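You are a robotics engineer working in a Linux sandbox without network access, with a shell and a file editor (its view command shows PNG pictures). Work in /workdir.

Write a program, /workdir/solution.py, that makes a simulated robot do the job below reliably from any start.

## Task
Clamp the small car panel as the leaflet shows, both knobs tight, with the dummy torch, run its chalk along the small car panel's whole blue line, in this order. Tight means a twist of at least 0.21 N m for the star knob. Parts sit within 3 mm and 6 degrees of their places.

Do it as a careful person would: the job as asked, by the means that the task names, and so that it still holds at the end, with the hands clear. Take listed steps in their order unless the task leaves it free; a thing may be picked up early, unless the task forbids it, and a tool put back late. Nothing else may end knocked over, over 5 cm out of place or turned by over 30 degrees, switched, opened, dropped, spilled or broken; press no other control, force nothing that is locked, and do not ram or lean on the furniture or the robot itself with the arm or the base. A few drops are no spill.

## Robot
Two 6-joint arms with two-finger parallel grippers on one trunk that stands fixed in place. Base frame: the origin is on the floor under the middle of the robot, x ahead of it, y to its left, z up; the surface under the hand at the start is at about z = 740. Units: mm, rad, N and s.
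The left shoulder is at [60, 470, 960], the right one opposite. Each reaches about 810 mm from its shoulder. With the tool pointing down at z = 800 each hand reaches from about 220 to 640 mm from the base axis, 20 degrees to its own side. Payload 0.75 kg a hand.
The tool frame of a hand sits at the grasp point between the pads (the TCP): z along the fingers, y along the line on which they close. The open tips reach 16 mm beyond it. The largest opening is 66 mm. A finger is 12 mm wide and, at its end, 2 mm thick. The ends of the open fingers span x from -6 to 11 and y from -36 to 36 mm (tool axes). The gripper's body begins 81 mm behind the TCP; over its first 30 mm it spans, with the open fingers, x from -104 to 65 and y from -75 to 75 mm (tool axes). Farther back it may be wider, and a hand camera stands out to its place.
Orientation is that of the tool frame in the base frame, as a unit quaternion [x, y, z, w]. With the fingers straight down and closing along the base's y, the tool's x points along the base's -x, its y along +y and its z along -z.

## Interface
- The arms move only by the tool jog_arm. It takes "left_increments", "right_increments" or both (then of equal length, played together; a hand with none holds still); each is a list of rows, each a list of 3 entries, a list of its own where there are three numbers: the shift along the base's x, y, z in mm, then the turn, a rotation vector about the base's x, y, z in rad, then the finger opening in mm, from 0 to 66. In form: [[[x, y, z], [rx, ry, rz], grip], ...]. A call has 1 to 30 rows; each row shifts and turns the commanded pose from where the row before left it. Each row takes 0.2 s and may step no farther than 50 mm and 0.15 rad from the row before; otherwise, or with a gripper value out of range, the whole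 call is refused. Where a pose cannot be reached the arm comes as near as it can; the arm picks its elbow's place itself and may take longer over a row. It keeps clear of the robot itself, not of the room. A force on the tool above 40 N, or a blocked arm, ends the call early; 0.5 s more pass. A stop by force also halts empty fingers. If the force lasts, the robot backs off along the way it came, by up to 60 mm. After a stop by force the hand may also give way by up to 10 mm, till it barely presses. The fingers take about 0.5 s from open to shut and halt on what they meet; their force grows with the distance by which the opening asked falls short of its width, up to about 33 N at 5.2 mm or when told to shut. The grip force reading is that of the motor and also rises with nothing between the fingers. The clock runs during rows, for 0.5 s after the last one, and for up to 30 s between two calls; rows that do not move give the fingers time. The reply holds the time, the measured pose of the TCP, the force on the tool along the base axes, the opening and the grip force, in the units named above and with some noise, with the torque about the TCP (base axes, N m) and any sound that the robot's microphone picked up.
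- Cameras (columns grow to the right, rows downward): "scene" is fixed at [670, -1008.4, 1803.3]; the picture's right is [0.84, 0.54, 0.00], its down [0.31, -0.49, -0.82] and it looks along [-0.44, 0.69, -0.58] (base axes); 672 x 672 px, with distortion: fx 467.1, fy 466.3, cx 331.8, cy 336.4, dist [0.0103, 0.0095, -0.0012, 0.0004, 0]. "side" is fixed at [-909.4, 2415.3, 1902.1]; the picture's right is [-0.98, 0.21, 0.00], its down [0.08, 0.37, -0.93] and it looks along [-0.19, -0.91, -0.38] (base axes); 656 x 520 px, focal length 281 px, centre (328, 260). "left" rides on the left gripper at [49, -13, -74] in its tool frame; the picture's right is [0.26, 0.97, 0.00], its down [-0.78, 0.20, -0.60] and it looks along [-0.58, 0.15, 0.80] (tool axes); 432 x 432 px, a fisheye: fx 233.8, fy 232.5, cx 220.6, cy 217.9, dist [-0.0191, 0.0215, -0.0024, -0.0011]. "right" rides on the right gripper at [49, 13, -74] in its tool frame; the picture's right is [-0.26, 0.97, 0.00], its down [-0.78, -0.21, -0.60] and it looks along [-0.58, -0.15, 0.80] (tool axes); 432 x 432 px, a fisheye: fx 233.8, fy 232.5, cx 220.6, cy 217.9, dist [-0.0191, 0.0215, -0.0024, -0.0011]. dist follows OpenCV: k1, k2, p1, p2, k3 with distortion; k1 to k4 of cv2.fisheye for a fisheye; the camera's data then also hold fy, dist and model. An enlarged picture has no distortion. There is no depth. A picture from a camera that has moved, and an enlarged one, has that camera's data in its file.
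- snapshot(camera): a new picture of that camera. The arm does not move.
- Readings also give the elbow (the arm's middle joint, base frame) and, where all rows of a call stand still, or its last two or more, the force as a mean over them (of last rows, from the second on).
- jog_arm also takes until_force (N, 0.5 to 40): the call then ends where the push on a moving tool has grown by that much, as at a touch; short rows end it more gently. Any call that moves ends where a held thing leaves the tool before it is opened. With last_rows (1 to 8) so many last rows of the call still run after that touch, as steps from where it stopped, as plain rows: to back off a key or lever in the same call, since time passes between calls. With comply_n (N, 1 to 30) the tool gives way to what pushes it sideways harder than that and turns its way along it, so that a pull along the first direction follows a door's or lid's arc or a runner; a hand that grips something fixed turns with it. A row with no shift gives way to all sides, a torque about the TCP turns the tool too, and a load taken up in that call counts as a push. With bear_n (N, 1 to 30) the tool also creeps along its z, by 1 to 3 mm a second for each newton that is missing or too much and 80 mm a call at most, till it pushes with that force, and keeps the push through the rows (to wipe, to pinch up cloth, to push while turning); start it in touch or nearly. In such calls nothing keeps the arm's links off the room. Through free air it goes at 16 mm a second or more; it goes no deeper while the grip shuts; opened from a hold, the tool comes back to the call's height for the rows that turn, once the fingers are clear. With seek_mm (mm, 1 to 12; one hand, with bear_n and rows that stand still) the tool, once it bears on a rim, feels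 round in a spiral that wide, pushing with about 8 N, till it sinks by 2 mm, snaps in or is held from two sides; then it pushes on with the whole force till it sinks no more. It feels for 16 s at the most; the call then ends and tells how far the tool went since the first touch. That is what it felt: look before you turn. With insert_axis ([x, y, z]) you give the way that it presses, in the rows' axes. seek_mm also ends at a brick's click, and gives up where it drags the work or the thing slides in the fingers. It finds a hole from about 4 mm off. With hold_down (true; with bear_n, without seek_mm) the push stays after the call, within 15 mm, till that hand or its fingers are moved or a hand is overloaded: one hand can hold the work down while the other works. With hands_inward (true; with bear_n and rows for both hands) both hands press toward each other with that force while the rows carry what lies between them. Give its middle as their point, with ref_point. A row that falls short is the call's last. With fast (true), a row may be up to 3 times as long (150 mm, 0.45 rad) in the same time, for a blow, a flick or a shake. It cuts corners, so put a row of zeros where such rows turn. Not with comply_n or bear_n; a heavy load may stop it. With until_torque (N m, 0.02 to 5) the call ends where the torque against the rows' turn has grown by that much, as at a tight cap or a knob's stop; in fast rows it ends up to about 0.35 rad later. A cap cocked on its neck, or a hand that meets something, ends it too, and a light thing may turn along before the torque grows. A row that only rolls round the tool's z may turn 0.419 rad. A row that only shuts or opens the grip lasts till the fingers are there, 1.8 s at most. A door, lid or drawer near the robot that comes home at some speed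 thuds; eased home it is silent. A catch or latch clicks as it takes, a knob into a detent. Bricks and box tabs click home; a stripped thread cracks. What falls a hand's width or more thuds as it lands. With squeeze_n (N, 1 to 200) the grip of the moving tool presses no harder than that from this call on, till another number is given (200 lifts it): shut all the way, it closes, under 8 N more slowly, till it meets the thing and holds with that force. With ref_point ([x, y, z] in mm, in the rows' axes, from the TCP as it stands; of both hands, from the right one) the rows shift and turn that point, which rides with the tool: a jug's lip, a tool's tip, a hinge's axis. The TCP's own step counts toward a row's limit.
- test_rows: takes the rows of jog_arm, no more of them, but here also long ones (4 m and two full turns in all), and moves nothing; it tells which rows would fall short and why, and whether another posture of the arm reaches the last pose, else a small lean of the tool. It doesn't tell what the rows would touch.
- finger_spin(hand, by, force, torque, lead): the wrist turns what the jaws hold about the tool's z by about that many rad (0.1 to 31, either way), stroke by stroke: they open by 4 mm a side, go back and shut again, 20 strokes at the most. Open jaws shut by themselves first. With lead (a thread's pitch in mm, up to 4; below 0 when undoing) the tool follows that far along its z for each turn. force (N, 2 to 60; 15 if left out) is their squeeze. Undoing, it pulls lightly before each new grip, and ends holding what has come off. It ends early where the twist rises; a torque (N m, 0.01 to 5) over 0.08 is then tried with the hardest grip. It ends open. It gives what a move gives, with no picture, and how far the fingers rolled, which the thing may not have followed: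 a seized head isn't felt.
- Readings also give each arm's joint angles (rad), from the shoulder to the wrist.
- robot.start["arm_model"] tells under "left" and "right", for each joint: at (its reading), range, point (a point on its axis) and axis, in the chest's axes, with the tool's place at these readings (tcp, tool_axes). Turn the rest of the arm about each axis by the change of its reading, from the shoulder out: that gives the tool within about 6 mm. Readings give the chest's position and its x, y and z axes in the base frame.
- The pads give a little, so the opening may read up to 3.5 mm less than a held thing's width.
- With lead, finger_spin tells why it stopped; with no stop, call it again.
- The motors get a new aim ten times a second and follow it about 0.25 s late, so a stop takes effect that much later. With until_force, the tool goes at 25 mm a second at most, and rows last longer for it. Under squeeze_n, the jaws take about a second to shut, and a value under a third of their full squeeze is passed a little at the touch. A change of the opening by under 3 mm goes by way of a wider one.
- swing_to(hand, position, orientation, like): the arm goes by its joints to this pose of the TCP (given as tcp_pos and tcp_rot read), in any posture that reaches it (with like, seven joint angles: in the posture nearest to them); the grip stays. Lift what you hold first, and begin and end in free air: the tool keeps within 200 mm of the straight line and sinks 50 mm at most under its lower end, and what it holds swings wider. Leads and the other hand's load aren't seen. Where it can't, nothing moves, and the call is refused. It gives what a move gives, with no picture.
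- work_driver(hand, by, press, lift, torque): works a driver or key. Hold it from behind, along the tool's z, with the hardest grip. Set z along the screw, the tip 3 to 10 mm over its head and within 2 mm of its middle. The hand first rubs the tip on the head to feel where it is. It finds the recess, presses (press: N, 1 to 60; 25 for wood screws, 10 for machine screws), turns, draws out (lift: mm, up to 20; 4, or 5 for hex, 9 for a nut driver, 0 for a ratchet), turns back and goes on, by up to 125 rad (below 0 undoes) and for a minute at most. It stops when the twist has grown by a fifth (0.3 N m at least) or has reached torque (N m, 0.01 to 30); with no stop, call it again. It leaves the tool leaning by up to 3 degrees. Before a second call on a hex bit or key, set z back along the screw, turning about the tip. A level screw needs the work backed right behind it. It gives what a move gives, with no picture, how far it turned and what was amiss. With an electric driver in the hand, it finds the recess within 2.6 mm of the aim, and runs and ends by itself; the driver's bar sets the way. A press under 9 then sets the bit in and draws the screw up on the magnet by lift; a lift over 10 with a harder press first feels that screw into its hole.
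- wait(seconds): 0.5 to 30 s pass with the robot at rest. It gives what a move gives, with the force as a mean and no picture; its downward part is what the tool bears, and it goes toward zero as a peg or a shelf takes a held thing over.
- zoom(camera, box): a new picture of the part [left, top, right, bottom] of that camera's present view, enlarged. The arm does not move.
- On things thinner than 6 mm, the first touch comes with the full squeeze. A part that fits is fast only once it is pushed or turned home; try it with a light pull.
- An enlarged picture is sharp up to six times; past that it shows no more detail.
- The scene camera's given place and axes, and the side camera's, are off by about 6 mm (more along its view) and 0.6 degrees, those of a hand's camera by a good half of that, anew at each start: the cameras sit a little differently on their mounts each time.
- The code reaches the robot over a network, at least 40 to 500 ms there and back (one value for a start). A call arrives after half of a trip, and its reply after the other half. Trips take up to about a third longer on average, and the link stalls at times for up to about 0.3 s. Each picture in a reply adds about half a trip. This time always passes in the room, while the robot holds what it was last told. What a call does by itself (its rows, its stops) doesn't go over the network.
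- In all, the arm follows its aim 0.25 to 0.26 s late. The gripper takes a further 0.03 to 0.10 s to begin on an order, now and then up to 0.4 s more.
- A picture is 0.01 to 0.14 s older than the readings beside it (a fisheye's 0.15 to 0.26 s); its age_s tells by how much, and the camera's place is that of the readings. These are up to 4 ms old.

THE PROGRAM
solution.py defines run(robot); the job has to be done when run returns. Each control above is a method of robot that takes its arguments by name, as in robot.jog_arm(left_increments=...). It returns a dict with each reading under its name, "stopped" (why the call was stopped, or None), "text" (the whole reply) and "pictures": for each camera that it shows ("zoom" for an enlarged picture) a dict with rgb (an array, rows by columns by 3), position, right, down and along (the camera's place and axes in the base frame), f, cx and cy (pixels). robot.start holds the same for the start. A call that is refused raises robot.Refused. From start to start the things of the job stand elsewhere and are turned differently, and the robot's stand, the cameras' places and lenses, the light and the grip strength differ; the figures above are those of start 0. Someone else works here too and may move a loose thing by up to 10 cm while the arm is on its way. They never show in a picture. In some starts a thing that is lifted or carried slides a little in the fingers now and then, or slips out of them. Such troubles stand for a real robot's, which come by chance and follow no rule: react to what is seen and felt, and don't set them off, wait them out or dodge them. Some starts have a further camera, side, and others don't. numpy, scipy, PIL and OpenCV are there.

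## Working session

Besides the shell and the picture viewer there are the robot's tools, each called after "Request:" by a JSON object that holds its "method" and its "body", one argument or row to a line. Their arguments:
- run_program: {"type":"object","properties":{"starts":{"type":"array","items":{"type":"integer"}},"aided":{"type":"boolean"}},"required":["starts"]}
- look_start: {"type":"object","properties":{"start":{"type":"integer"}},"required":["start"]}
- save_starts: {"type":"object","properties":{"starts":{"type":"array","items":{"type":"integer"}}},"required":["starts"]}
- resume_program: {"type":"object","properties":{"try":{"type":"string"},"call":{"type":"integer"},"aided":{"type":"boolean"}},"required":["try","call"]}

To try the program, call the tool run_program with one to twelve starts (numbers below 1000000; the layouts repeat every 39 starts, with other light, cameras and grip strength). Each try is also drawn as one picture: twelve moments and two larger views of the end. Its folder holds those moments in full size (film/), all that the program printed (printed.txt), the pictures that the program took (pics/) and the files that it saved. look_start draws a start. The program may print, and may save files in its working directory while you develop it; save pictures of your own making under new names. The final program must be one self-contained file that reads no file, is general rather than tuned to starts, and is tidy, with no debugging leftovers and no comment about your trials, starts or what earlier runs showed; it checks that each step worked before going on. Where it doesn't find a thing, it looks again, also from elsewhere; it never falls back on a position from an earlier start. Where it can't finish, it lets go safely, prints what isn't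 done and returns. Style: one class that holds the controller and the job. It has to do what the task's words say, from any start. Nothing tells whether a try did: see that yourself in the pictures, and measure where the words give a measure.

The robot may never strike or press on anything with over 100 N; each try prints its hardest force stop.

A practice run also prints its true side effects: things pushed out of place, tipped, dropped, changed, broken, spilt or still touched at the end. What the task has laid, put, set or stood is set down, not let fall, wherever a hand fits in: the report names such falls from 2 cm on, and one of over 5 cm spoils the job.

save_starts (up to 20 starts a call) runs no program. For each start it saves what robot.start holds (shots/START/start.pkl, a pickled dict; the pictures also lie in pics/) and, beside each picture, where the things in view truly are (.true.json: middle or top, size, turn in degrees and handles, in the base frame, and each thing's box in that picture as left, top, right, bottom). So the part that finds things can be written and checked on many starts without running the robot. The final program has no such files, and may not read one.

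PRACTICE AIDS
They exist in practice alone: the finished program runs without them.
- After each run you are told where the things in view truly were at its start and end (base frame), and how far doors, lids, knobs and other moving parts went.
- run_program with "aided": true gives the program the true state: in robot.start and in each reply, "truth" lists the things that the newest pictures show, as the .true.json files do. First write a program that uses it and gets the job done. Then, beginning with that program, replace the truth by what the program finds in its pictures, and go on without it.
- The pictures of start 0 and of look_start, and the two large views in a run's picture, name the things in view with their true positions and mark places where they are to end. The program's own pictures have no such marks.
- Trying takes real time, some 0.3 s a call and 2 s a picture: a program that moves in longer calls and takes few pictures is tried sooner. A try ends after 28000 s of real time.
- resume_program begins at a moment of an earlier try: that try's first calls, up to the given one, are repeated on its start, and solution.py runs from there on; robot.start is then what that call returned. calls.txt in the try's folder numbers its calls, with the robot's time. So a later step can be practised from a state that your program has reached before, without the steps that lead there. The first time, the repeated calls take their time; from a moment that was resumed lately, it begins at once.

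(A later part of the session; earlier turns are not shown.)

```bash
        raise RuntimeError('the blue line is not chalked from end to end')

''')
open('/workdir/src/94_work.py','w').write('''    # ------------------------------------------------------------ the whole job

    def empty_hands(self):
        for arm in self.arms:
            if arm.held is not None:
                self.put_aside(arm)

    def persist(self, step, *details):
        """Do a step, beginning it anew with empty hands whenever something is not as it should be."""
        for _ in range(10):
            try:
                self.empty_hands()
                return step(*details)
            except (LookupError, self.robot.Refused) as trouble:
                print(f'{trouble}; trying again')
                if type(trouble) is not LookupError: print(__import__('traceback').format_exc())  #DBG
        raise RuntimeError('a step went wrong again and again')

    def withdraw(self):
        for arm in self.arms:
            if not arm.parked:
                self.park(arm)

    def work(self):
        steps = [('find the jig and the parts', self.survey)]
        steps += [(f'mount every {kind}', self.mount, kind) for kind in SEATS if SEATS[kind].place]
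        steps += [('tighten both knobs', self.tighten), ('chalk the blue line', self.chalk_line)]
        for queue in (steps, [('take the hands clear', self.withdraw)]):
            try:
                while queue:
                    self.persist(*queue[0][1:])
                    self.mark(queue[0][0].split()[-1])  #DBG
                    del queue[0]
            except RuntimeError as trouble:
                print(f'Not done, as {trouble}:', '; '.join(step[0] for step in queue))


def run(robot):
    Job(robot).work()
''')
open('/workdir/dev/full.py','w').write('''import sys; sys.path.insert(0,'/workdir/dev')
from harness import *
def run(robot):
    j=begin(robot)
    try: j.work()
    except Exception: traceback.print_exc(file=sys.stdout); print(traceback.format_exc().splitlines()[-1],file=sys.__stdout__); j.mark('error')
''')
sub('dev/harness.py',"        print('MARK',name,'call',s.robot.n,file=sys.__stdout__); s.trace","        s.trace")
E
python3 /tmp/e2.py && sh build.sh && cd tools && cat > sv.py <<'E'
# offline survey from a run's saved pictures
from cal0 import *
KIND={'jig rail':'rail','locating pin':'pin','small car panel':'panel','jig strap':'strap','thrust collar':'collar','star knob':'knob','dummy torch':'torch'}
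for run in sys.argv[1:]:
    old,j,P=survey(run); t=time.time(); Q=iter(P)
    j.swing=j.set_grip=lambda *a:None; j.look_at=j.picture=lambda *a,**k:j.register(next(Q)); j.trace=lambda *w:print('  ',*w) if w[0] in('search',) and w[1] in('knob','torch') else None
    j.survey(); T=truth(int(run.split('start')[1])); print(run,'t%.0f'%(time.time()-t),'jig',j.jig[:3,3],old.jig[:3,3],*[a.flaws*1e3 for a in j.arms])
    print('  ',*['%s%d %.0f'%(x.kind,x.stance,min([norm(j.middle(x)-t['centre']) for t in T if KIND.get(t['name'])==x.kind],default=-1)) for x in j.things if x.kind!='holder'])
    save('/workdir/tmp/h_%s.png'%run,np.clip((j.heights.T-740)*9,0,255).astype(np.uint8))
E
(python3 sv.py 031_start{1,4,5,8} > /tmp/c1 2>&1 & python3 sv.py 031_start{13,15,17,18} >/tmp/c2 2>&1; wait); cat /tmp/c1 /tmp/c2 | cut -c1-260
```

```text
   search torch
   search knob ([492.0, -103.0], 0, 0.86) ([633.0, -112.0], 0, 0.82) ([482.0, -110.0], 1, 0.58) ([641.0, -115.0], 1, 0.64) ([486.0, -109.0], 2, 0.43) ([627.0, -100.0], 2, 0.43) ([637.0, -113.0], 3, 0.51) ([492.0, -103.0], 3, 0.5)
031_start1 t42 jig [499.1  95.1 740.5] [499.1  94.9 740. ] [ -1.   -5.5   1.6 -34.3 -34.9  17.9  -5.9   1.4] [-26.3  -9.5  10.3  37.5  14.7  -1.8 -12.   36.5]
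   panel0 11 rail0 11 rail0 9 strap0 8 strap0 4 knob0 8 knob0 8 pin0 12 pin0 12 collar0 4 collar0 6
   search torch
   search knob ([521.0, -264.0], 0, 0.82) ([676.0, -90.0], 0, 0.78) ([534.0, -265.0], 1, 0.58) ([686.0, -90.0], 1, 0.69) ([518.0, -255.0], 2, 0.43) ([691.0, -90.0], 2, 0.64) ([690.0, -90.0], 2, 0.65) ([521.0, -264.0], 3, 0.53) ([682.0, -88.0], 3, 0.51)
031_start4 t41 jig [513.1  48.  740.9] [514.5  48.  740.9] [ 28.2  -8.2   2.2 -89.6 -13.3  27.   -3.2  11.5] [-11.5  -7.9   2.7  19.4  -1.5  36.9   1.2  15.9]
   panel0 4 rail0 7 rail0 5 strap0 5 strap0 4 knob0 3 knob0 4 pin0 3 pin0 3 collar0 4 collar0 5
   search torch
   search knob ([491.0, -470.0], 0, 0.84) ([649.0, -268.0], 0, 0.84) ([491.0, -482.0], 1, 0.55) ([659.0, -269.0], 1, 0.71) ([662.0, -273.0], 2, 0.64) ([497.0, -477.0], 2, 0.45) ([491.0, -471.0], 3, 0.56) ([654.0, -268.0], 3, 0.57)
031_start5 t42 jig [540.3 -61.5 739.2] [539.5 -60.9 740.2] [ -5.2   3.7  -0.5  17.8 -11.4 -26.2  -2.1  -4.1] [ -5.4  -3.1   3.2  15.9 -22.4  62.    1.    7.2]
   panel0 5 rail0 16 rail0 4 strap0 4 strap0 6 knob0 4 knob0 3 pin0 4 pin0 470 collar0 4 collar0 3
   search torch ([614.0, -231.0], 0, 0.62)
   search knob ([644.0, -141.0], 0, 0.83) ([719.0, -261.0], 0, 0.78) ([655.0, -137.0], 1, 0.61) ([730.0, -262.0], 1, 0.65) ([645.0, -149.0], 2, 0.57) ([723.0, -272.0], 2, 0.41) ([658.0, -142.0], 2, 0.61) ([729.0, -271.0], 2, 0.52) ([650.0, -143.0], 3, 0.57) ([
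031_start8 t43 jig [625.6  79.6 739.1] [617.8  71.5 740.8] [  1.8   9.2  -6.7  -4.5 -11.9 -24.4  -0.7 -19.2] [ 11.5   2.7  -1.2 -38.1 -24.7 -23.3   2.   -4.3]
   panel0 6 torch0 5 rail0 6 rail0 14 strap0 6 strap0 6 knob0 9 knob0 148 pin0 6 pin0 6 collar0 7 collar0 7
   search torch
   search knob ([352.0, -159.0], 0, 0.82) ([385.0, -360.0], 0, 0.84) ([393.0, -352.0], 1, 0.61) ([362.0, -152.0], 1, 0.58) ([396.0, -363.0], 2, 0.46) ([348.0, -175.0], 2, 0.47) ([398.0, -358.0], 2, 0.44) ([387.0, -362.0], 3, 0.54) ([354.0, -161.0], 3, 0.49)
031_start13 t41 jig [552.6  50.7 740.8] [553.3  49.6 740.9] [  2.2  -5.7   0.2  -9.5 -21.9  11.7   3.9   6.1] [-35.6  -8.9   0.9  88.    1.6 -41.   -2.    7.9]
   panel0 4 rail0 23 rail0 5 strap0 3 strap0 3 knob0 2 knob0 3 pin0 6 pin0 4 collar0 4 collar0 2
   search torch ([558.0, -370.0], 0, 0.54)
   search knob ([389.0, -519.0], 0, 0.82) ([659.0, -256.0], 0, 0.83) ([403.0, -529.0], 1, 0.62) ([669.0, -263.0], 1, 0.65) ([383.0, -506.0], 2, 0.45) ([672.0, -261.0], 2, 0.59) ([658.0, -263.0], 2, 0.47) ([392.0, -521.0], 3, 0.52) ([664.0, -255.0], 3, 0.56)
031_start15 t40 jig [526.4 -52.9 739.9] [526.  -52.7 740.5] [-11.8   3.2   0.9  63.3  18.5  15.6  -1.1  -2.1] [ 32.9   4.2  -4.3 -58.1 -15.6  20.9   1.9 -12.1]
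   panel0 7 torch0 7 rail0 5 rail0 4 strap0 7 strap0 7 knob0 8 knob0 7 pin0 3 pin0 5 collar0 5 collar0 4
   search torch ([499.0, -228.0], 0, 0.66)
   search knob ([352.0, -130.0], 0, 0.83) ([324.0, -357.0], 0, 0.79) ([324.0, -374.0], 1, 0.48) ([345.0, -140.0], 1, 0.57) ([357.0, -139.0], 2, 0.46) ([325.0, -358.0], 3, 0.47) ([352.0, -131.0], 3, 0.51)
031_start17 t41 jig [507.2  84.1 740.7] [507.2  82.9 740.8] [ -1.3  -7.9   0.3 -31.4  -2.   42.3   0.2   9.4] [-19.7 -11.2   7.8  28.9  36.5  30.4  -5.   29.5]
   panel0 8 torch0 10 rail0 5 rail0 7 strap0 7 strap0 7 knob0 7 knob0 10 pin0 6 pin0 6 collar0 9 collar0 10
   search torch
   search knob ([447.0, -270.0], 0, 0.82) ([668.0, -226.0], 0, 0.83) ([450.0, -283.0], 1, 0.57) ([678.0, -232.0], 1, 0.65) ([457.0, -259.0], 2, 0.46) ([684.0, -232.0], 2, 0.56) ([683.0, -234.0], 2, 0.58) ([439.0, -257.0], 2, 0.44) ([447.0, -271.0], 3, 0.53) ([
031_start18 t43 jig [527.6  -9.  740.9] [527.7  -8.8 740.5] [ -3.   -0.8  -0.6   6.5 -17.5 -33.7  -0.9  -2.9] [-10.6  -5.7   4.1  25.7 -19.4  -5.8  -3.1  10.8]
   panel0 4 rail0 4 rail0 18 strap0 4 strap0 3 knob0 4 knob0 4 pin0 5 pin0 3 collar0 6 collar0 3
```

```bash
cd /workdir && wc -l src/*.py && cat build.sh && cat tools/sv.py
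```

```text
  206 src/1_geom.py
  264 src/2_shapes.py
  163 src/3_vision.py
  127 src/4_maps.py
  129 src/5_motion.py
   83 src/6_calib.py
  140 src/7_find.py
  111 src/8_plan.py
  379 src/90_hands.py
   78 src/92_knob.py
   97 src/93_chalk.py
   39 src/94_work.py
 1816 total
cd /workdir; cat src/[0-9]*.py > dev/job.py
# offline survey from a run's saved pictures
from cal0 import *
KIND={'jig rail':'rail','locating pin':'pin','small car panel':'panel','jig strap':'strap','thrust collar':'collar','star knob':'knob','dummy torch':'torch'}
for run in sys.argv[1:]:
    old,j,P=survey(run); t=time.time(); Q=iter(P)
    j.swing=j.set_grip=lambda *a:None; j.look_at=j.picture=lambda *a,**k:j.register(next(Q)); j.trace=lambda *w:print('  ',*w) if w[0] in('search',) and w[1] in('knob','torch') else None
    j.survey(); T=truth(int(run.split('start')[1])); print(run,'t%.0f'%(time.time()-t),'jig',j.jig[:3,3],old.jig[:3,3],*[a.flaws*1e3 for a in j.arms])
    print('  ',*['%s%d %.0f'%(x.kind,x.stance,min([norm(j.middle(x)-t['centre']) for t in T if KIND.get(t['name'])==x.kind],default=-1)) for x in j.things if x.kind!='holder'])
    save('/workdir/tmp/h_%s.png'%run,np.clip((j.heights.T-740)*9,0,255).astype(np.uint8))
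```

```bash
cd /workdir && cat src/0*.py src/1*.py
```

```text
"""Clamp the small car panel in the trim jig, then chalk its blue line.

Lengths are in mm and angles in rad. A pose is a 4 x 4 matrix; most helpers also take stacks of poses.
"""
from types import SimpleNamespace as Bag

import cv2
import numpy as np
from scipy.optimize import least_squares
from scipy.spatial import ConvexHull
from scipy.spatial.transform import Rotation

X, Y, Z = range(3)
norm = np.linalg.norm
inv = np.linalg.inv


# ---------------------------------------------------------------- poses

def shift(x=0.0, y=0.0, z=0.0):
    point = np.stack(np.broadcast_arrays(x, y, z), -1)
    pose = np.tile(np.eye(4), point.shape[:-1] + (1, 1))
    pose[..., :3, 3] = point
    return pose


def turn(axis, angle):
    pose = np.tile(np.eye(4), np.shape(angle) + (1, 1))
    i, j = (axis + 1) % 3, (axis + 2) % 3
    pose[..., i, i] = pose[..., j, j] = np.cos(angle)
    pose[..., j, i] = np.sin(angle)
    pose[..., i, j] = -np.sin(angle)
    return pose


def twist(six):
    """The pose of a shift and a rotation vector."""
    pose = shift(*six[:3])
    pose[:3, :3] = Rotation.from_rotvec(six[3:]).as_matrix()
    return pose


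def untwist(pose):
    return np.r_[pose[:3, 3], Rotation.from_matrix(pose[:3, :3]).as_rotvec()]


def gap(start, end):
    """The shift and the turn, in base axes, that lead from one pose to another."""
    return np.r_[end[:3, 3] - start[:3, 3], untwist(end @ inv(start))[3:]]


def nudged(pose, six):
    """The pose after a shift and a turn about its own origin, both in base axes."""
    return shift(*pose[:3, 3]) @ twist(six) @ shift(*-pose[:3, 3]) @ pose


def apply(pose, points):
    points = np.asarray(points, float)
    origin = pose[..., :3, 3] if points.ndim == 1 else pose[..., None, :3, 3]
    return points @ np.swapaxes(pose[..., :3, :3], -1, -2) + origin


def heading(pose):
    return np.arctan2(pose[..., 1, 0], pose[..., 0, 0])


def lean(pose):
    return np.arccos(np.clip(pose[..., 2, 2], -1, 1))


def upright(pose):
    return shift(*pose[:3, 3]) @ turn(Z, heading(pose))


def spread(slide, swing, frame=np.eye(4)):
    """The covariance of a pose that may slide along and swing about the axes of a frame."""
    axes = frame[:3, :3]
    lever = np.block([[axes, np.cross(frame[:3, 3], axes.T).T], [np.zeros((3, 3)), axes]])
    return lever @ np.diag(np.r_[np.ones(3) * slide, np.ones(3) * swing] ** 2) @ lever.T


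def grid(*axes):
    return [values.ravel() for values in np.meshgrid(*axes, indexing='ij')]


def around(count):
    return np.arange(count) * 2 * np.pi / count


# ---------------------------------------------------------------- arms

UPPER_ARM, FOREARM, HAND = 305.85, 300.0, 199.7
PINCH = shift(3.4, 0, 14.5)  # where the fingertips meet, in the tool frame
OPEN, REACH = 66.0, 593.0
BEAM = np.array([112, -125])  # x and z, from a shoulder, of the top front edge of the beam that bears the arms
SAGGED = np.array([0, 1, 1, 0, 0, 0])  # the sense in which the joints go when an arm sinks
FLAWS = [0.018, 0.012, 0.012, 0.04, 0.04, 0.045, 0.02, 0.04]  # usual sizes of what joint_error takes


def forward(arm, joints):
    """The tool pose for waist, shoulder, elbow, forearm roll, wrist pitch and wrist roll."""
    q = np.moveaxis(joints, -1, 0)
    return (shift(*arm.shoulder) @ turn(Z, q[0]) @ turn(Y, q[1]) @ shift(z=UPPER_ARM) @ turn(Y, q[2])
            @ shift(z=FOREARM) @ turn(Z, q[3]) @ turn(Y, q[4]) @ turn(Z, q[5]) @ shift(z=HAND))


def wrist(arm, tool):
    return apply(tool, [0, 0, -HAND]) - arm.shoulder


def inverse(arm, tool):
    """The joints for a tool pose; beyond its reach the arm points straight at it."""
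    x, y, z = np.moveaxis(wrist(arm, tool), -1, 0)
    bend = np.arccos(np.clip((x * x + y * y + z * z - UPPER_ARM ** 2 - FOREARM ** 2) / (2 * UPPER_ARM * FOREARM), -1, 1))
    waist = np.arctan2(y, x)
    dip = np.arctan2(np.hypot(x, y), z) - np.arctan2(FOREARM * np.sin(bend), UPPER_ARM + FOREARM * np.cos(bend))
    rest = turn(Y, -dip - bend) @ turn(Z, -waist) @ tool
    return np.stack([waist, dip, bend, np.arctan2(rest[..., 1, 2], rest[..., 0, 2]), lean(rest),
                     np.arctan2(rest[..., 2, 1], -rest[..., 2, 0])], -1)


def levers(joints):
    """How far the wrist stands out from the shoulder and from the elbow, in metres."""
    outer = FOREARM * np.sin(joints[..., 1] + joints[..., 2]) / 1000
    return UPPER_ARM * np.sin(joints[..., 1]) / 1000 + outer, outer


def joint_error(flaws, joints):
    """True minus read joints: six offsets, and the give of shoulder and elbow under their load."""
    error = flaws[..., :6] + 0 * joints
    error[..., 1:3] += flaws[..., 6:] * np.stack(levers(joints), -1)
    return error


def true_tool(arm, read, flaws):
    joints = inverse(arm, read)
    return forward(arm, joints + joint_error(flaws, joints))


def motor_joints(arm, tool):
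    """The joint readings at which the tool truly has this pose."""
    joints = inverse(arm, tool)
    return joints - joint_error(arm.flaws, joints)


def lead(joints, sense, load):
    """How far each motor's aim must lie ahead of a joint that moves in this sense, for weight and friction."""
    inner, outer = levers(joints)
    weight = np.array([0, (0.045 + load / 265) * inner, 0.0105 + load / 130 * outer, 0, 0.003, 0])
    friction = np.array([0.004, 0.002 + 0.026 * inner, 0.002 + 0.028 * outer, 0, 0, 0])
    return friction * sense - weight


def facing(arm, point, tilt, side=0.0, roll=0.0):
    """A tool pose at a point with the fingers down, tilted away from the shoulder."""
    waist = np.arctan2(point[1] - arm.shoulder[1], point[0] - arm.shoulder[0])
    return shift(*point) @ turn(Z, waist) @ turn(Y, np.pi - tilt) @ turn(X, side) @ turn(Z, roll)


def strain(arm, tool):
    """How awkward tool poses are for an arm; infinite where it cannot work."""
    q = np.abs(np.moveaxis(inverse(arm, tool), -1, 0))
    place = wrist(arm, tool)
    total = 2 * np.maximum((norm(place, axis=-1) - 565) / (REACH - 565), 0) ** 2
    for value, easy, limit in ((norm(place, axis=-1), 540, REACH), (-norm(place[..., :2], axis=-1), -230, -150),
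                               (q[1], 1.3, 1.39), (q[3], 1.0, 2.2), (-q[4], -0.5, -0.2), (q[4], 1.5, 2.0),
                               (q[5], 2.3, 2.9)):
        excess = np.maximum(value - easy, 0) / (limit - easy)
        total = total + np.where(excess < 1, excess ** 2, np.inf)
    return total


def within_reach(arm, tool, limit=REACH):
    place = wrist(arm, tool)
    return shift(*place * min(limit / norm(place) - 1, 0)) @ tool


def tipped(arm, tools, point, limit=REACH - 2, most=0.2):
    """Tool poses, tipped about one of their points, by an angle at most, till the wrist is within a limit."""
    pivot, place = apply(tools, point), wrist(arm, tools)
    reach = norm(place, axis=-1, keepdims=True)
    axis = np.cross(place, arm.shoulder - pivot) / reach
    gain = norm(axis, axis=-1, keepdims=True)
    swing = np.clip((reach - limit) / gain, 0, most) * axis / gain
    result = tools.copy()
    result[..., :3, :3] = Rotation.from_rotvec(swing).as_matrix() @ tools[..., :3, :3]
    result[..., :3, 3] += pivot - apply(result, point)
    return result


def hand_balls(opening):
    """Balls (x, y, z, radius) in the tool frame that cover a hand, with a margin round its body."""
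    balls = [(50, 0, -92, 30), (-60, 0, -114, 32), (-86, 0, -114, 31), (0, 0, -150, 50), (0, 0, -200, 55)]
    balls += [(x, y, -102, 30) for x in (-12, 12) for y in (-55, -20, 20, 55)]
    for xs, y, z, radius in (((-4, 3.4, 9), 1, 15, 1.2), ((-3, 9), 3, 7, 3), ((-4, 9), 5.5, -3, 5),
                             ((-7, 10), 9, -17, 8), ((-8, 14), 14, -42, 14), ((-10, 16), 22, -65, 22)):
        balls += [(x, side * (opening / 2 + y), z, radius) for x in xs for side in (-1, 1)]
    return np.array(balls)


def forearm_points(arm, tools):
    joints = inverse(arm, tools)
    joints[..., 3:] = 0
    return apply(forward(arm, joints), [[0, 0, -HAND - back] for back in (60, 120, 180)])

cat: 'src/0*.py': No such file or directory
```

```bash
cd /workdir && cat src/2_shapes.py src/3_vision.py
```

```text
# ---------------------------------------------------------------- shapes
# A shape has edges that show in a picture, cones whose outline shows, and convex solids that hide and block.

def circle(x, y, radius, count):
    return np.c_[x + radius * np.cos(around(count)), y + radius * np.sin(around(count))]


def box(x0, x1, y0, y1):
    return np.array([[x0, y0], [x1, y0], [x1, y1], [x0, y1]], float)


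def level(outline, z):
    return np.c_[outline, np.full(len(outline), z)]


def edge(points, step=1.0):
    pieces = []
        marks = np.linspace(a, b, max(round(norm(np.subtract(a, b)) / step), 1) + 1)
        pieces += [('edge', piece) for piece in zip(marks, marks[1:])]
    return pieces


def rim(outline, z, step=1.0):
    return edge(level(np.vstack([outline, outline[:1]]), z), step)


def ring(x, y, z, radius):
    count = int(12 + 4 * radius)
    return rim(circle(x, y, radius / np.cos(np.pi / count), count), z, 5)


def solid(*layers):
    return [('solid', np.vstack(layers))]


def cone(x, y, z0, z1, r0, r1):
    return [('cone', (x, y, z0, z1, r0, r1))] + solid(level(circle(x, y, r0, 14), z0), level(circle(x, y, r1, 14), z1))


def prism(outline, z0, z1, step=1.0):
    uprights = [piece for x, y in outline for piece in edge([(x, y, z0), (x, y, z1)], step)]
    return rim(outline, z0, step) + rim(outline, z1, step) + uprights + solid(level(outline, z0), level(outline, z1))


def shape(pieces):
    edges, cones, solids = ([data for kind, data in pieces if kind == wanted] for wanted in ('edge', 'cone', 'solid'))
    corners = np.vstack(solids)
    middle = (corners.min(0) + corners.max(0)) / 2
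    return Bag(edges=np.reshape(edges, (-1, 2, 3)), cones=cones, hulls=solids, corners=corners, middle=middle,
               radius=norm(corners - middle, axis=1).max(),
               solids=[np.unique(ConvexHull(points).equations.round(5), axis=0) for points in solids])


def finger_shape(opening):
    pieces = []
    for side in (-1, 1):
        def placed(points):
            return (np.array(points) + [0, opening / 2, 0]) * [1, side, 1]
        tip = placed([[-12.3, 2.9, -15], [-1.6, 0, 16.1], [8.3, 0, 16.1], [8.3, 1.7, 16.1], [14.75, 14.9, -15],
                      [14.75, 2.9, -15], [-1.6, 1.7, 16.1], [-12.3, 14.9, -15]])
        waist = placed(level(box(-19, 21.5, 4.5, 23), -40))
        pieces += edge(tip[:5], 1.5) + solid(tip) + solid(tip[tip[:, 2] < 0], waist)
        pieces += solid(waist, placed(level(box(-23, 30, 5, 26), -48)), placed(level(box(-23, 29, 5, 26), -62)),
                        placed(level(box(-23, 23, 5, 26), -90)))
    return shape(pieces)


PLATE, RAIL_X, DOWEL_Y, PIN_Y, STUD_Y, POST_Y, STUD_TOP = 15.0, 102.0, -74.8, -15.0, 47.2, 73.2, 72.8
DOME_TOP, CHALK_RADIUS, HOLDER = 52.4, 3.0, 55.0


def jig_shape():
    pieces = prism(box(-149.5, 149.5, -104.6, 104.6), 0, PLATE, 3) + rim(box(-35.25, 35.25, -95.4, -78.7), PLATE, 2)
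    for x in (-RAIL_X, RAIL_X):
        for y, top, taper, tip in ((DOWEL_Y, 27, 3, 1.8), (POST_Y, 48, 3, 1.8), (STUD_Y, STUD_TOP, 0.9, 3.05)):
            pieces += cone(x, y, PLATE, top - taper, 3.95, 3.95)
            pieces += ring(x, y, PLATE, 3.95) + ring(x, y, top - taper, 3.95) + ring(x, y, top, tip)
        pieces += ring(x, STUD_Y, 53.3, 3.95)
    return shape(pieces)


def rail_shape():
    heel = box(-15, 15, 59.5, 89)
    return shape(prism(box(-15, 15, -89, 89), 0, 20, 2) + rim(heel, 22, 2) + solid(level(heel, 20), level(heel, 22))
                 + ring(0, -74, 20, 4.7) + ring(0, -14.3, 20, 5.6) + ring(0, 48, 20, 4.7) + ring(0, 74, 22, 4.7))


def pin(x, foot, top, radius):
    """What shows of a pin above a rim of some radius."""
    return (cone(x, 0, foot, top - 8, 5, 5) + cone(x, 0, top - 8, top, 5, 2) + ring(x, 0, foot, radius)
            + ring(x, 0, top, 2))


def blue_line(count, middle):
    """Points along the panel's blue line, given the pose of its middle, and the dome's normal at each."""
    x = np.linspace(-66.2, 66.2, count)
    normals = np.c_[72.6 * x / 70 ** 2, 0 * x, 1 + 0 * x] @ middle[:3, :3].T
    points = np.c_[x, 11 * np.sin(np.pi * x / 66.2), -36.3 * (x / 70) ** 2]
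    return apply(middle, points), normals / norm(normals, axis=1)[:, None]


def dome(top):
    """The panel's dome and its blue line, with the middle of that at a height."""
    line, normals = blue_line(70, shift(z=top))
    across = np.cross(np.gradient(line, axis=0), normals)
    across *= 2 / norm(across, axis=1)[:, None]
    x, y = grid(np.linspace(-82, 82, 11), [-27, 27])
    return edge(line + across, 9) + edge(line - across, 9) + solid(np.c_[x, y, top - 2.4 - 48 * (x / 82) ** 2])


def panel_shape():
    half = np.array([[-115, -45], [115, -45], [124, -36], [124, 36]])
    flange = np.vstack([half, -half])
    return shape(rim(flange, 2, 2) + rim(box(-82.15, 82.15, -28, 28), 2, 3) + ring(-RAIL_X, 0, 2, 5.9)
                 + ring(RAIL_X, 0, 2, 5.9) + solid(level(flange, 0), level(flange, 2)) + dome(DOME_TOP))


def strap_shape():
    outline = np.array([[-4.9, -41.5], [4.9, -41.5], [12, -28.6], [12, 41.5], [-12, 41.5], [-12, -28.6]])
    return shape(prism(outline, 0, 12, 1.5) + ring(0, 1.6, 12, 4.7) + ring(0, 27.6, 12, 4.7))


def collar_shape():
    return shape(cone(0, 0, 0, 7.3, 11, 11) + ring(0, 0, 0, 11) + ring(0, 0, 7.3, 11) + ring(0, 0, 8, 10.3)
                 + ring(0, 0, 8, 5.2))


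def knob_shape():
    star = circle(0, 0, 15.7 + 1.28 * np.cos(6 * around(96)), 96)
    pieces = rim(star, 9.1, 5) + rim(star, 22.7, 5) + ring(0, 0, 22.7, 4.5)
    pieces += cone(0, 0, 0, 9.1, 9, 9) + ring(0, 0, 0, 9) + ring(0, 0, 0, 4.5) + ring(0, 0, 9, 9)
    for outline in [circle(0, 0, 14.35, 12)] + [star[np.r_[-4:5:2, 44:53:2] + 16 * lobe] for lobe in range(3)]:
        pieces += solid(level(outline, 9.1), level(outline, 22.7))
    return shape(pieces)


def torch_shape():
    cones = ((0, 2.8, 0.8, 2.9), (2.8, 12.5, 2.9, 2.9), (12.5, 40.6, 3.9, 12.4), (40.6, 128.5, 12.4, 12.4))
    rings = ((0, 0.8), (2.8, 2.9), (12.5, 3.9), (50.5, 12.4), (112.1, 12.4), (122, 12.4), (128.5, 12.4), (130, 11))
    return shape(sum([cone(0, 0, *sizes) for sizes in cones] + [ring(0, 0, *sizes) for sizes in rings], []))


SHAPES = dict(jig=jig_shape(), rail=rail_shape(), pin=shape(pin(0, 0, 36, 5)), panel=panel_shape(), strap=strap_shape(),
              collar=collar_shape(), knob=knob_shape(), torch=torch_shape(), holder=shape(cone(0, 0, 0, HOLDER, 20, 20)))


# ---------------------------------------------------------------- parts

def table(columns, **rows):
    return {kind: Bag(**dict(zip(columns.split(), row))) for kind, row in rows.items()}


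def stance(colour, size, height, period=2 * np.pi, rest=np.eye(4), better=0):
    """A way for a part to rest.

    It has the colour, size and height of the patch that shows from above, the turn that leaves it the same, its pose
    on the ground, and the number of the better stance into which one hold can bring it.
    """
    return Bag(colour=colour, size=size, height=height, period=period, rest=rest, better=better)


def lying(height, middle, angle=np.pi / 2):
    return shift(-middle, 0, height) @ turn(Y, angle)


# The first stance of a part is the upright one.
PARTS = table('count stances',
              panel=(1, [stance('grey', (248, 90), 3, np.pi)]),
              torch=(1, [stance('amber', (36, 36), 116, 0), stance('dark', (80, 24), 13, rest=lying(12.4, 90))]),
              rail=(2, [stance('grey', (32, 178), 13)]),
              strap=(2, [stance('yellow', (24, 80), 8)]),
              knob=(2, [stance('red', (32, 32), 17, np.pi / 3), stance('red', (30, 30), 17, rest=lying(6.9, 12, 0.88)),
                        stance('red', (16, 32), 17, rest=lying(16.6, 16)),
                        stance('red', (32, 32), 9, np.pi / 3, lying(23, 0, np.pi), better=2)]),
              pin=(2, [stance('gold', (16, 16), 17, 0), stance('gold', (36, 12), 5, rest=lying(5, 17))]),
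              collar=(2, [stance('grey', (20, 20), 6, 0)]))

# How each part is held: the width between the fingertips, where they may meet, their headings, how far out of square
# they may come at it, how many turns of the part hold alike, the axis about which it is taken not to turn in the
# fingers, and its weight (N).
ACROSS = [np.pi / 2, -np.pi / 2]
HOLDS = table('width points yaws slant spins steady weight',
              panel=(56, [(x, 0, 24) for x in (0, -20, 20, -35, 35)], [0], 0.2, 2, [], 1.5),
              torch=(25, [(0, 0, 105)], [0], 0, 24, [Z], 0.7),
              rail=(30, [(0, y, 12) for y in (5, -20, 30, -40, 45, -55, 60)], ACROSS, 0.3, 1, [Y], 2.7),
              strap=(24, [(0, y, 7) for y in (3, -18, 18, 33)], ACROSS, 0.3, 1, [Y], 0.6),
              knob=(32, [(0, 0, 16)], [0], 0, 24, [], 0.2),
              pin=(10, [(0, 0, 24)], [0], 0, 24, [Z], 0.2),
              collar=(22, [(0, 0, 5), (0, 0, 7)], [0], 0, 24, [Z], 0.2))

# What guides a part into its seat, each with its origin in the middle of its top.
STUD = shape(cone(0, 0, -12, -0.9, 3.95, 3.95) + ring(0, 0, -0.9, 3.95) + ring(0, 0, 0, 3.05))
SOCKET = shape(ring(0, 0, 0, 5.6) + solid(level(box(-9, 9, -9, 9), -1), level(box(-9, 9, -9, 9), 0)))
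PINS = shape([piece for x in (-RAIL_X, RAIL_X)
              for piece in pin(x, -16, 0, 5.3) + rim(box(x - 15, x + 15, -74.8, 73.7), -16, 6)])
PIN_HEAD = shape(pin(0, 20, 36, 5.3))
LINE = shape(dome(0))

# Where each part sits on the jig (on its +x side), its guide, how far that stands above the seat, the height from
# which the part slides home by itself, how far it may be tipped, and the y of the hole that takes the guide.
SEATS = table('place guide entry slide tip hole',
              rail=((RAIL_X, -0.8, PLATE), STUD, STUD_TOP - PLATE, 6, 0.04, 48),
              pin=((RAIL_X, PIN_Y, PLATE), SOCKET, 20, 10, 0.05, 0),
              panel=((0, PIN_Y, 35), PINS, 16, 5, 0.17, 0),
              strap=((RAIL_X, 45.6, 37), STUD, STUD_TOP - 37, 6, 0.06, 1.6),
              collar=((RAIL_X, STUD_Y, 49), STUD, STUD_TOP - 49, 11, 0.1, 0),
              knob=((RAIL_X, STUD_Y, 64.5), STUD, STUD_TOP - 64.5, 3.5, 0.03, 0),
              torch=(None, None, HOLDER, 12, 0, 0))
RELAY_COST = 2.5
PECKS = [(1.4, 0), (-1.4, 0), (0.7, 1.2), (-0.7, -1.2), (0.7, -1.2), (-0.7, 1.2), (2.8, 0), (-2.8, 0), (0, 0), (4.2, 0)]
WIGGLE = np.outer([1, 1, 0, -1, -1, 0], [0, 4, 0]).tolist() + np.outer([1, 1, 0, -1, -1, 0], [1.5, 0, 0]).tolist()
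COLLAR_TOP, KNOB_GRIP, KNOB_GAPE, PITCH = 57.0, 15.0, 54.0, 1.25
TIGHT = 0.21  # N m


def is_tight(twists):
    """Whether a knob has resisted with well over the twist asked, or with safely more for several steps."""
    return max(twists, default=0) > 1.6 * TIGHT or sum(twist > 1.2 * TIGHT for twist in twists) > 3


def grips(kind, slanting):
    """The tool poses, in a part's frame, that can take it, and the cost of each.

    Those of the first row are square to the part. With the others it swings square as the fingers shut.
    """
    hold = HOLDS[kind]
    slants = hold.slant * np.array([0, -0.5, 0.5, -1, 1] if slanting and hold.slant else [0])
    skew, side = np.array(grid(slants, slants))[..., None]
    index, yaw, tilt = grid(range(len(hold.points)), hold.yaws, around(80))
    points = np.array(hold.points)[index]
    poses = shift(*points.T) @ turn(Z, yaw + skew) @ turn(X, side) @ turn(Y, np.pi - tilt)
    return poses @ inv(PINCH), (norm(points - points[0], axis=1) / 25) ** 2 + (side / 0.12) ** 2 + (skew / 0.12) ** 2


def spins(kind):
    return turn(Z, around(HOLDS[kind].spins))


def lobes(kind):
    """The turns about its axis that make a round part look different."""
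    return turn(Z, around(36)[:6 if kind == 'knob' else 1])


def gape(kind):
    """The opening with which the fingers go round a part."""
    return min(OPEN, HOLDS[kind].width + 12)


def settled(thing):
    """A loose thing's pose, put level unless it plainly leans."""
    rest = PARTS[thing.kind].stances[thing.stance].rest
    place = thing.pose @ inv(rest)
    return thing.pose if lean(place) > 0.06 else upright(place) @ rest


def looseness(thing, slide, rock):
    """The covariance of a loose thing that may slide, and whose ends may rise or sink, by so many mm."""
    form, way, pose = SHAPES[thing.kind], PARTS[thing.kind].stances[thing.stance], settled(thing)
    swing = [rock / form.radius, rock / form.radius, 0.1 if way.period else 0.001]
    return (spread(slide, swing, inv(pose) @ shift(*apply(pose, form.middle)))
            + spread(0, [0, 0, 0.1 * (thing.kind == 'knob')]))


# ---------------------------------------------------------------- pictures

def project(picture, points):
    """The pixels of points given in the base frame."""
    x, y, z = np.moveaxis(apply(inv(picture.pose), points), -1, 0)
    if picture.fisheye is None:
        scale = 1 / np.maximum(z, 1e-3)
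    else:
        radius = np.hypot(x, y) + 1e-9
        angle = np.arctan2(radius, z)
        scale = angle * np.polyval(picture.fisheye, angle ** 2) / radius
    return np.stack([x * scale, y * scale], -1) * picture.focal + picture.centre


def unproject(picture, pixels, z):
    """The points at a height that these pixels show."""
    flat = (np.asarray(pixels, float) - picture.centre) / picture.focal
    if picture.fisheye is not None:
        angle = radius = norm(flat, axis=-1, keepdims=True) + 1e-9
        for _ in range(5):
            angle = radius / np.polyval(picture.fisheye, angle ** 2)
        flat = flat * np.tan(angle) / radius
    rays = flat @ picture.pose[:3, :2].T + picture.pose[:3, 2]
    return picture.pose[:3, 3] + rays * (z - picture.pose[2, 3]) / np.minimum(rays[..., 2:], -1e-3)


def framed(picture, pixels):
    inside = ((pixels > 4) & (pixels < np.array(picture.image.shape[1::-1]) - 5)).all(-1)
    if picture.fisheye is not None:
        inside &= norm((pixels - picture.centre) / picture.focal, axis=-1) < 0.99
    return inside


def sample(image, pixels, method=cv2.INTER_LINEAR):
    return cv2.remap(image, pixels.astype(np.float32), None, method, borderMode=cv2.BORDER_REPLICATE)


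def hidden(eye, points, form, pose, margin):
    """Which points a shape hides from the eye."""
    eye, points = apply(inv(pose), eye), apply(inv(pose), points)
    result = np.zeros(len(points), bool)
    for planes in form.solids:
        rate = (points - eye) @ planes[:, :3].T
        cut = (margin - planes[:, :3] @ eye - planes[:, 3]) / np.where(np.abs(rate) < 1e-9, 1e-9, rate)
        result |= np.where(rate < 0, cut, 0).max(1, initial=0) < np.where(rate >= 0, cut, 1).min(1, initial=1)
    return result


def outline(form, eye):
    """A shape's edges, with the flanks and shoulders of its cones as they look from the eye."""
    pieces = [form.edges]
    for x, y, z0, z1, r0, r1 in form.cones:
        ratio = (r0 + (r1 - r0) * (eye[2] - z0) / (z1 - z0)) / (np.hypot(eye[0] - x, eye[1] - y) + 1e-9)
        frame = shift(x, y) @ turn(Z, np.arctan2(eye[1] - y, eye[0] - x))
        flank = np.linspace([r0, 0, z0], [r1, 0, z1], int(z1 - z0) + 2)
        lines = [apply(frame @ turn(Z, side * np.arccos(ratio)), flank) for side in (-1, 1) if abs(ratio) < 1]
        if r0 > r1:
            lines.append(apply(frame @ turn(Z, np.linspace(0.5, 1.5, 17) * np.pi), flank[0]))
        pieces += [np.stack([line[:-1], line[1:]], 1) for line in lines]
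    return np.concatenate(pieces)


def visible(picture, form, pose, screens=()):
    """The bits of a shape's edges that a picture should show; screens are (shape, pose) pairs that may hide them."""
    eye = picture.pose[:3, 3]
    pieces = outline(form, apply(inv(pose), eye))
    points = apply(pose, pieces.mean(1))
    keep = np.flatnonzero(framed(picture, project(picture, points)))
    keep = keep[~hidden(eye, points[keep], form, pose, -0.1)]
    for screen in [*picture.screens, *screens]:
        keep = keep[~hidden(eye, points[keep], *screen, 0.7)]
    ends = project(picture, apply(pose, pieces[keep]))
    along = ends[:, 1] - ends[:, 0]
    length = norm(along, axis=1) + 1e-9
    return Bag(pieces=pieces[keep], points=pieces[keep].mean(1), pixels=ends.mean(1), weight=np.minimum(length / 3, 1),
               normals=along[:, ::-1] * [-1, 1] / length[:, None])


def edge_peaks(picture, bits, reach):
    """Where the picture has edges along each bit's normal, and how plain they are (0 to 1)."""
    steps = np.arange(-reach - 2, reach + 3)
    lines = bits.pixels[:, None] + steps[:, None] * bits.normals[:, None]
    along = bits.normals[:, None, ::-1] * [1, -1]
    values = sum(sample(picture.image, lines + side * along, cv2.INTER_CUBIC) for side in (-1, 0, 1)) / 3
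    slope = norm(values[:, 2:] - values[:, :-2], axis=2) / 2
    before, here, after = slope[:, :-2], slope[:, 1:-1], slope[:, 2:]
    peak = (here >= before) & (here > after) & (here > 2)
    places = steps[2:-2] + peak * 0.5 * (before - after) / np.minimum(before - 2 * here + after, -1e-6)
    return places, peak * here ** 2 / (here ** 2 + 36)


def drift(picture, bits, pose):
    """How far each bit has moved along its normal at a pose, and the slope of that for the pose's six freedoms."""
    probes = bits.points + np.vstack([np.zeros(3), 0.01 * np.eye(3)])[:, None]
    moved = ((project(picture, apply(pose, probes)) - bits.pixels) * bits.normals).sum(-1)
    slope = 100 * (moved[1:] - moved[0]).T
    return moved[0], np.c_[slope, np.cross(bits.points, slope)]


def fit(pictures, form, guess, doubt, blurs, screens=(), start=None):
    """Move a shape till its edges lie on those in the pictures, forgiving first wide and then narrow misses (mm).

    Gives the pose, its covariance, the share of the edges that were found and how many that is.
    """
    pose = guess if start is None else start
    prior = inv(doubt)
    for blur in blurs:
        views = []
        for picture in pictures:
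            bits = visible(picture, form, pose, screens)
            if len(bits.points):
                distance = np.median(norm(apply(pose, bits.points) - picture.pose[:3, 3], axis=1))
                width = np.clip(blur * picture.focal[0] / distance, 1, 16)
                views.append((picture, bits, width, *edge_peaks(picture, bits, int(2.5 * width + 1))))
        for _ in range(3):
            stiffness, pull = prior.copy(), -prior @ untwist(inv(guess) @ pose)
            found = sought = 1e-9
            for picture, bits, width, places, plainness in views:
                moved, slope = drift(picture, bits, pose)
                misses = places - moved[:, None]
                merits = plainness * np.exp(-0.5 * (misses / width) ** 2)
                best = np.arange(len(merits)), merits.argmax(1)
                weight = bits.weight * merits[best]
                stiffness += slope.T @ (slope * weight[:, None]) / (0.7 * width) ** 2
                pull += slope.T @ (weight * misses[best]) / (0.7 * width) ** 2
                found += weight.sum()
                sought += bits.weight.sum()
            pose = pose @ twist(np.linalg.solve(stiffness, pull))
    return Bag(pose=pose, doubt=inv(stiffness), score=found / (sought + 2), found=found)


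def grain(picture):
    """For each pixel, the direction of its edge (as a doubled angle), scaled by how plain the edge is."""
    if picture.grain is None:
        smooth = cv2.GaussianBlur(picture.image, (0, 0), 0.8)
        gx, gy = cv2.Sobel(smooth, -1, 1, 0) / 8, cv2.Sobel(smooth, -1, 0, 1) / 8
        xx, xy, yy = (gx * gx).sum(2), (gx * gy).sum(2), (gy * gy).sum(2)
        picture.grain = np.dstack([xx - yy, 2 * xy]) / (xx + yy + 25)[..., None]
    return picture.grain


def rate(picture, form, pose, moves, screens=()):
    """How well a shape matches a picture after each of many small moves in its own frame."""
    bits = visible(picture, form, pose, screens)
    if len(bits.points) < 8:
        return np.zeros(len(moves))
    some = slice(None, None, len(bits.points) // 120 + 1)
    first, second = (project(picture, apply(pose @ moves, bits.pieces[some, end])) for end in (0, 1))
    dx, dy = np.moveaxis(second - first, -1, 0)
    seen = sample(grain(picture), (first + second) / 2)
    match = (seen[..., 0] * (dy * dy - dx * dx) - seen[..., 1] * 2 * dx * dy) / (dx * dx + dy * dy + 1e-9)
    return match @ bits.weight[some] / (bits.weight[some].sum() + 1)


def distance_to(form, pose, points):
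    """How far points lie outside a shape, at least."""
    points = apply(inv(pose), points)
    result = norm(points - form.middle, axis=-1) - form.radius
    near = result < 70
    result[near] = np.min([(points[near] @ planes[:, :3].T + planes[:, 3]).max(1) for planes in form.solids], 0)
    return result
```

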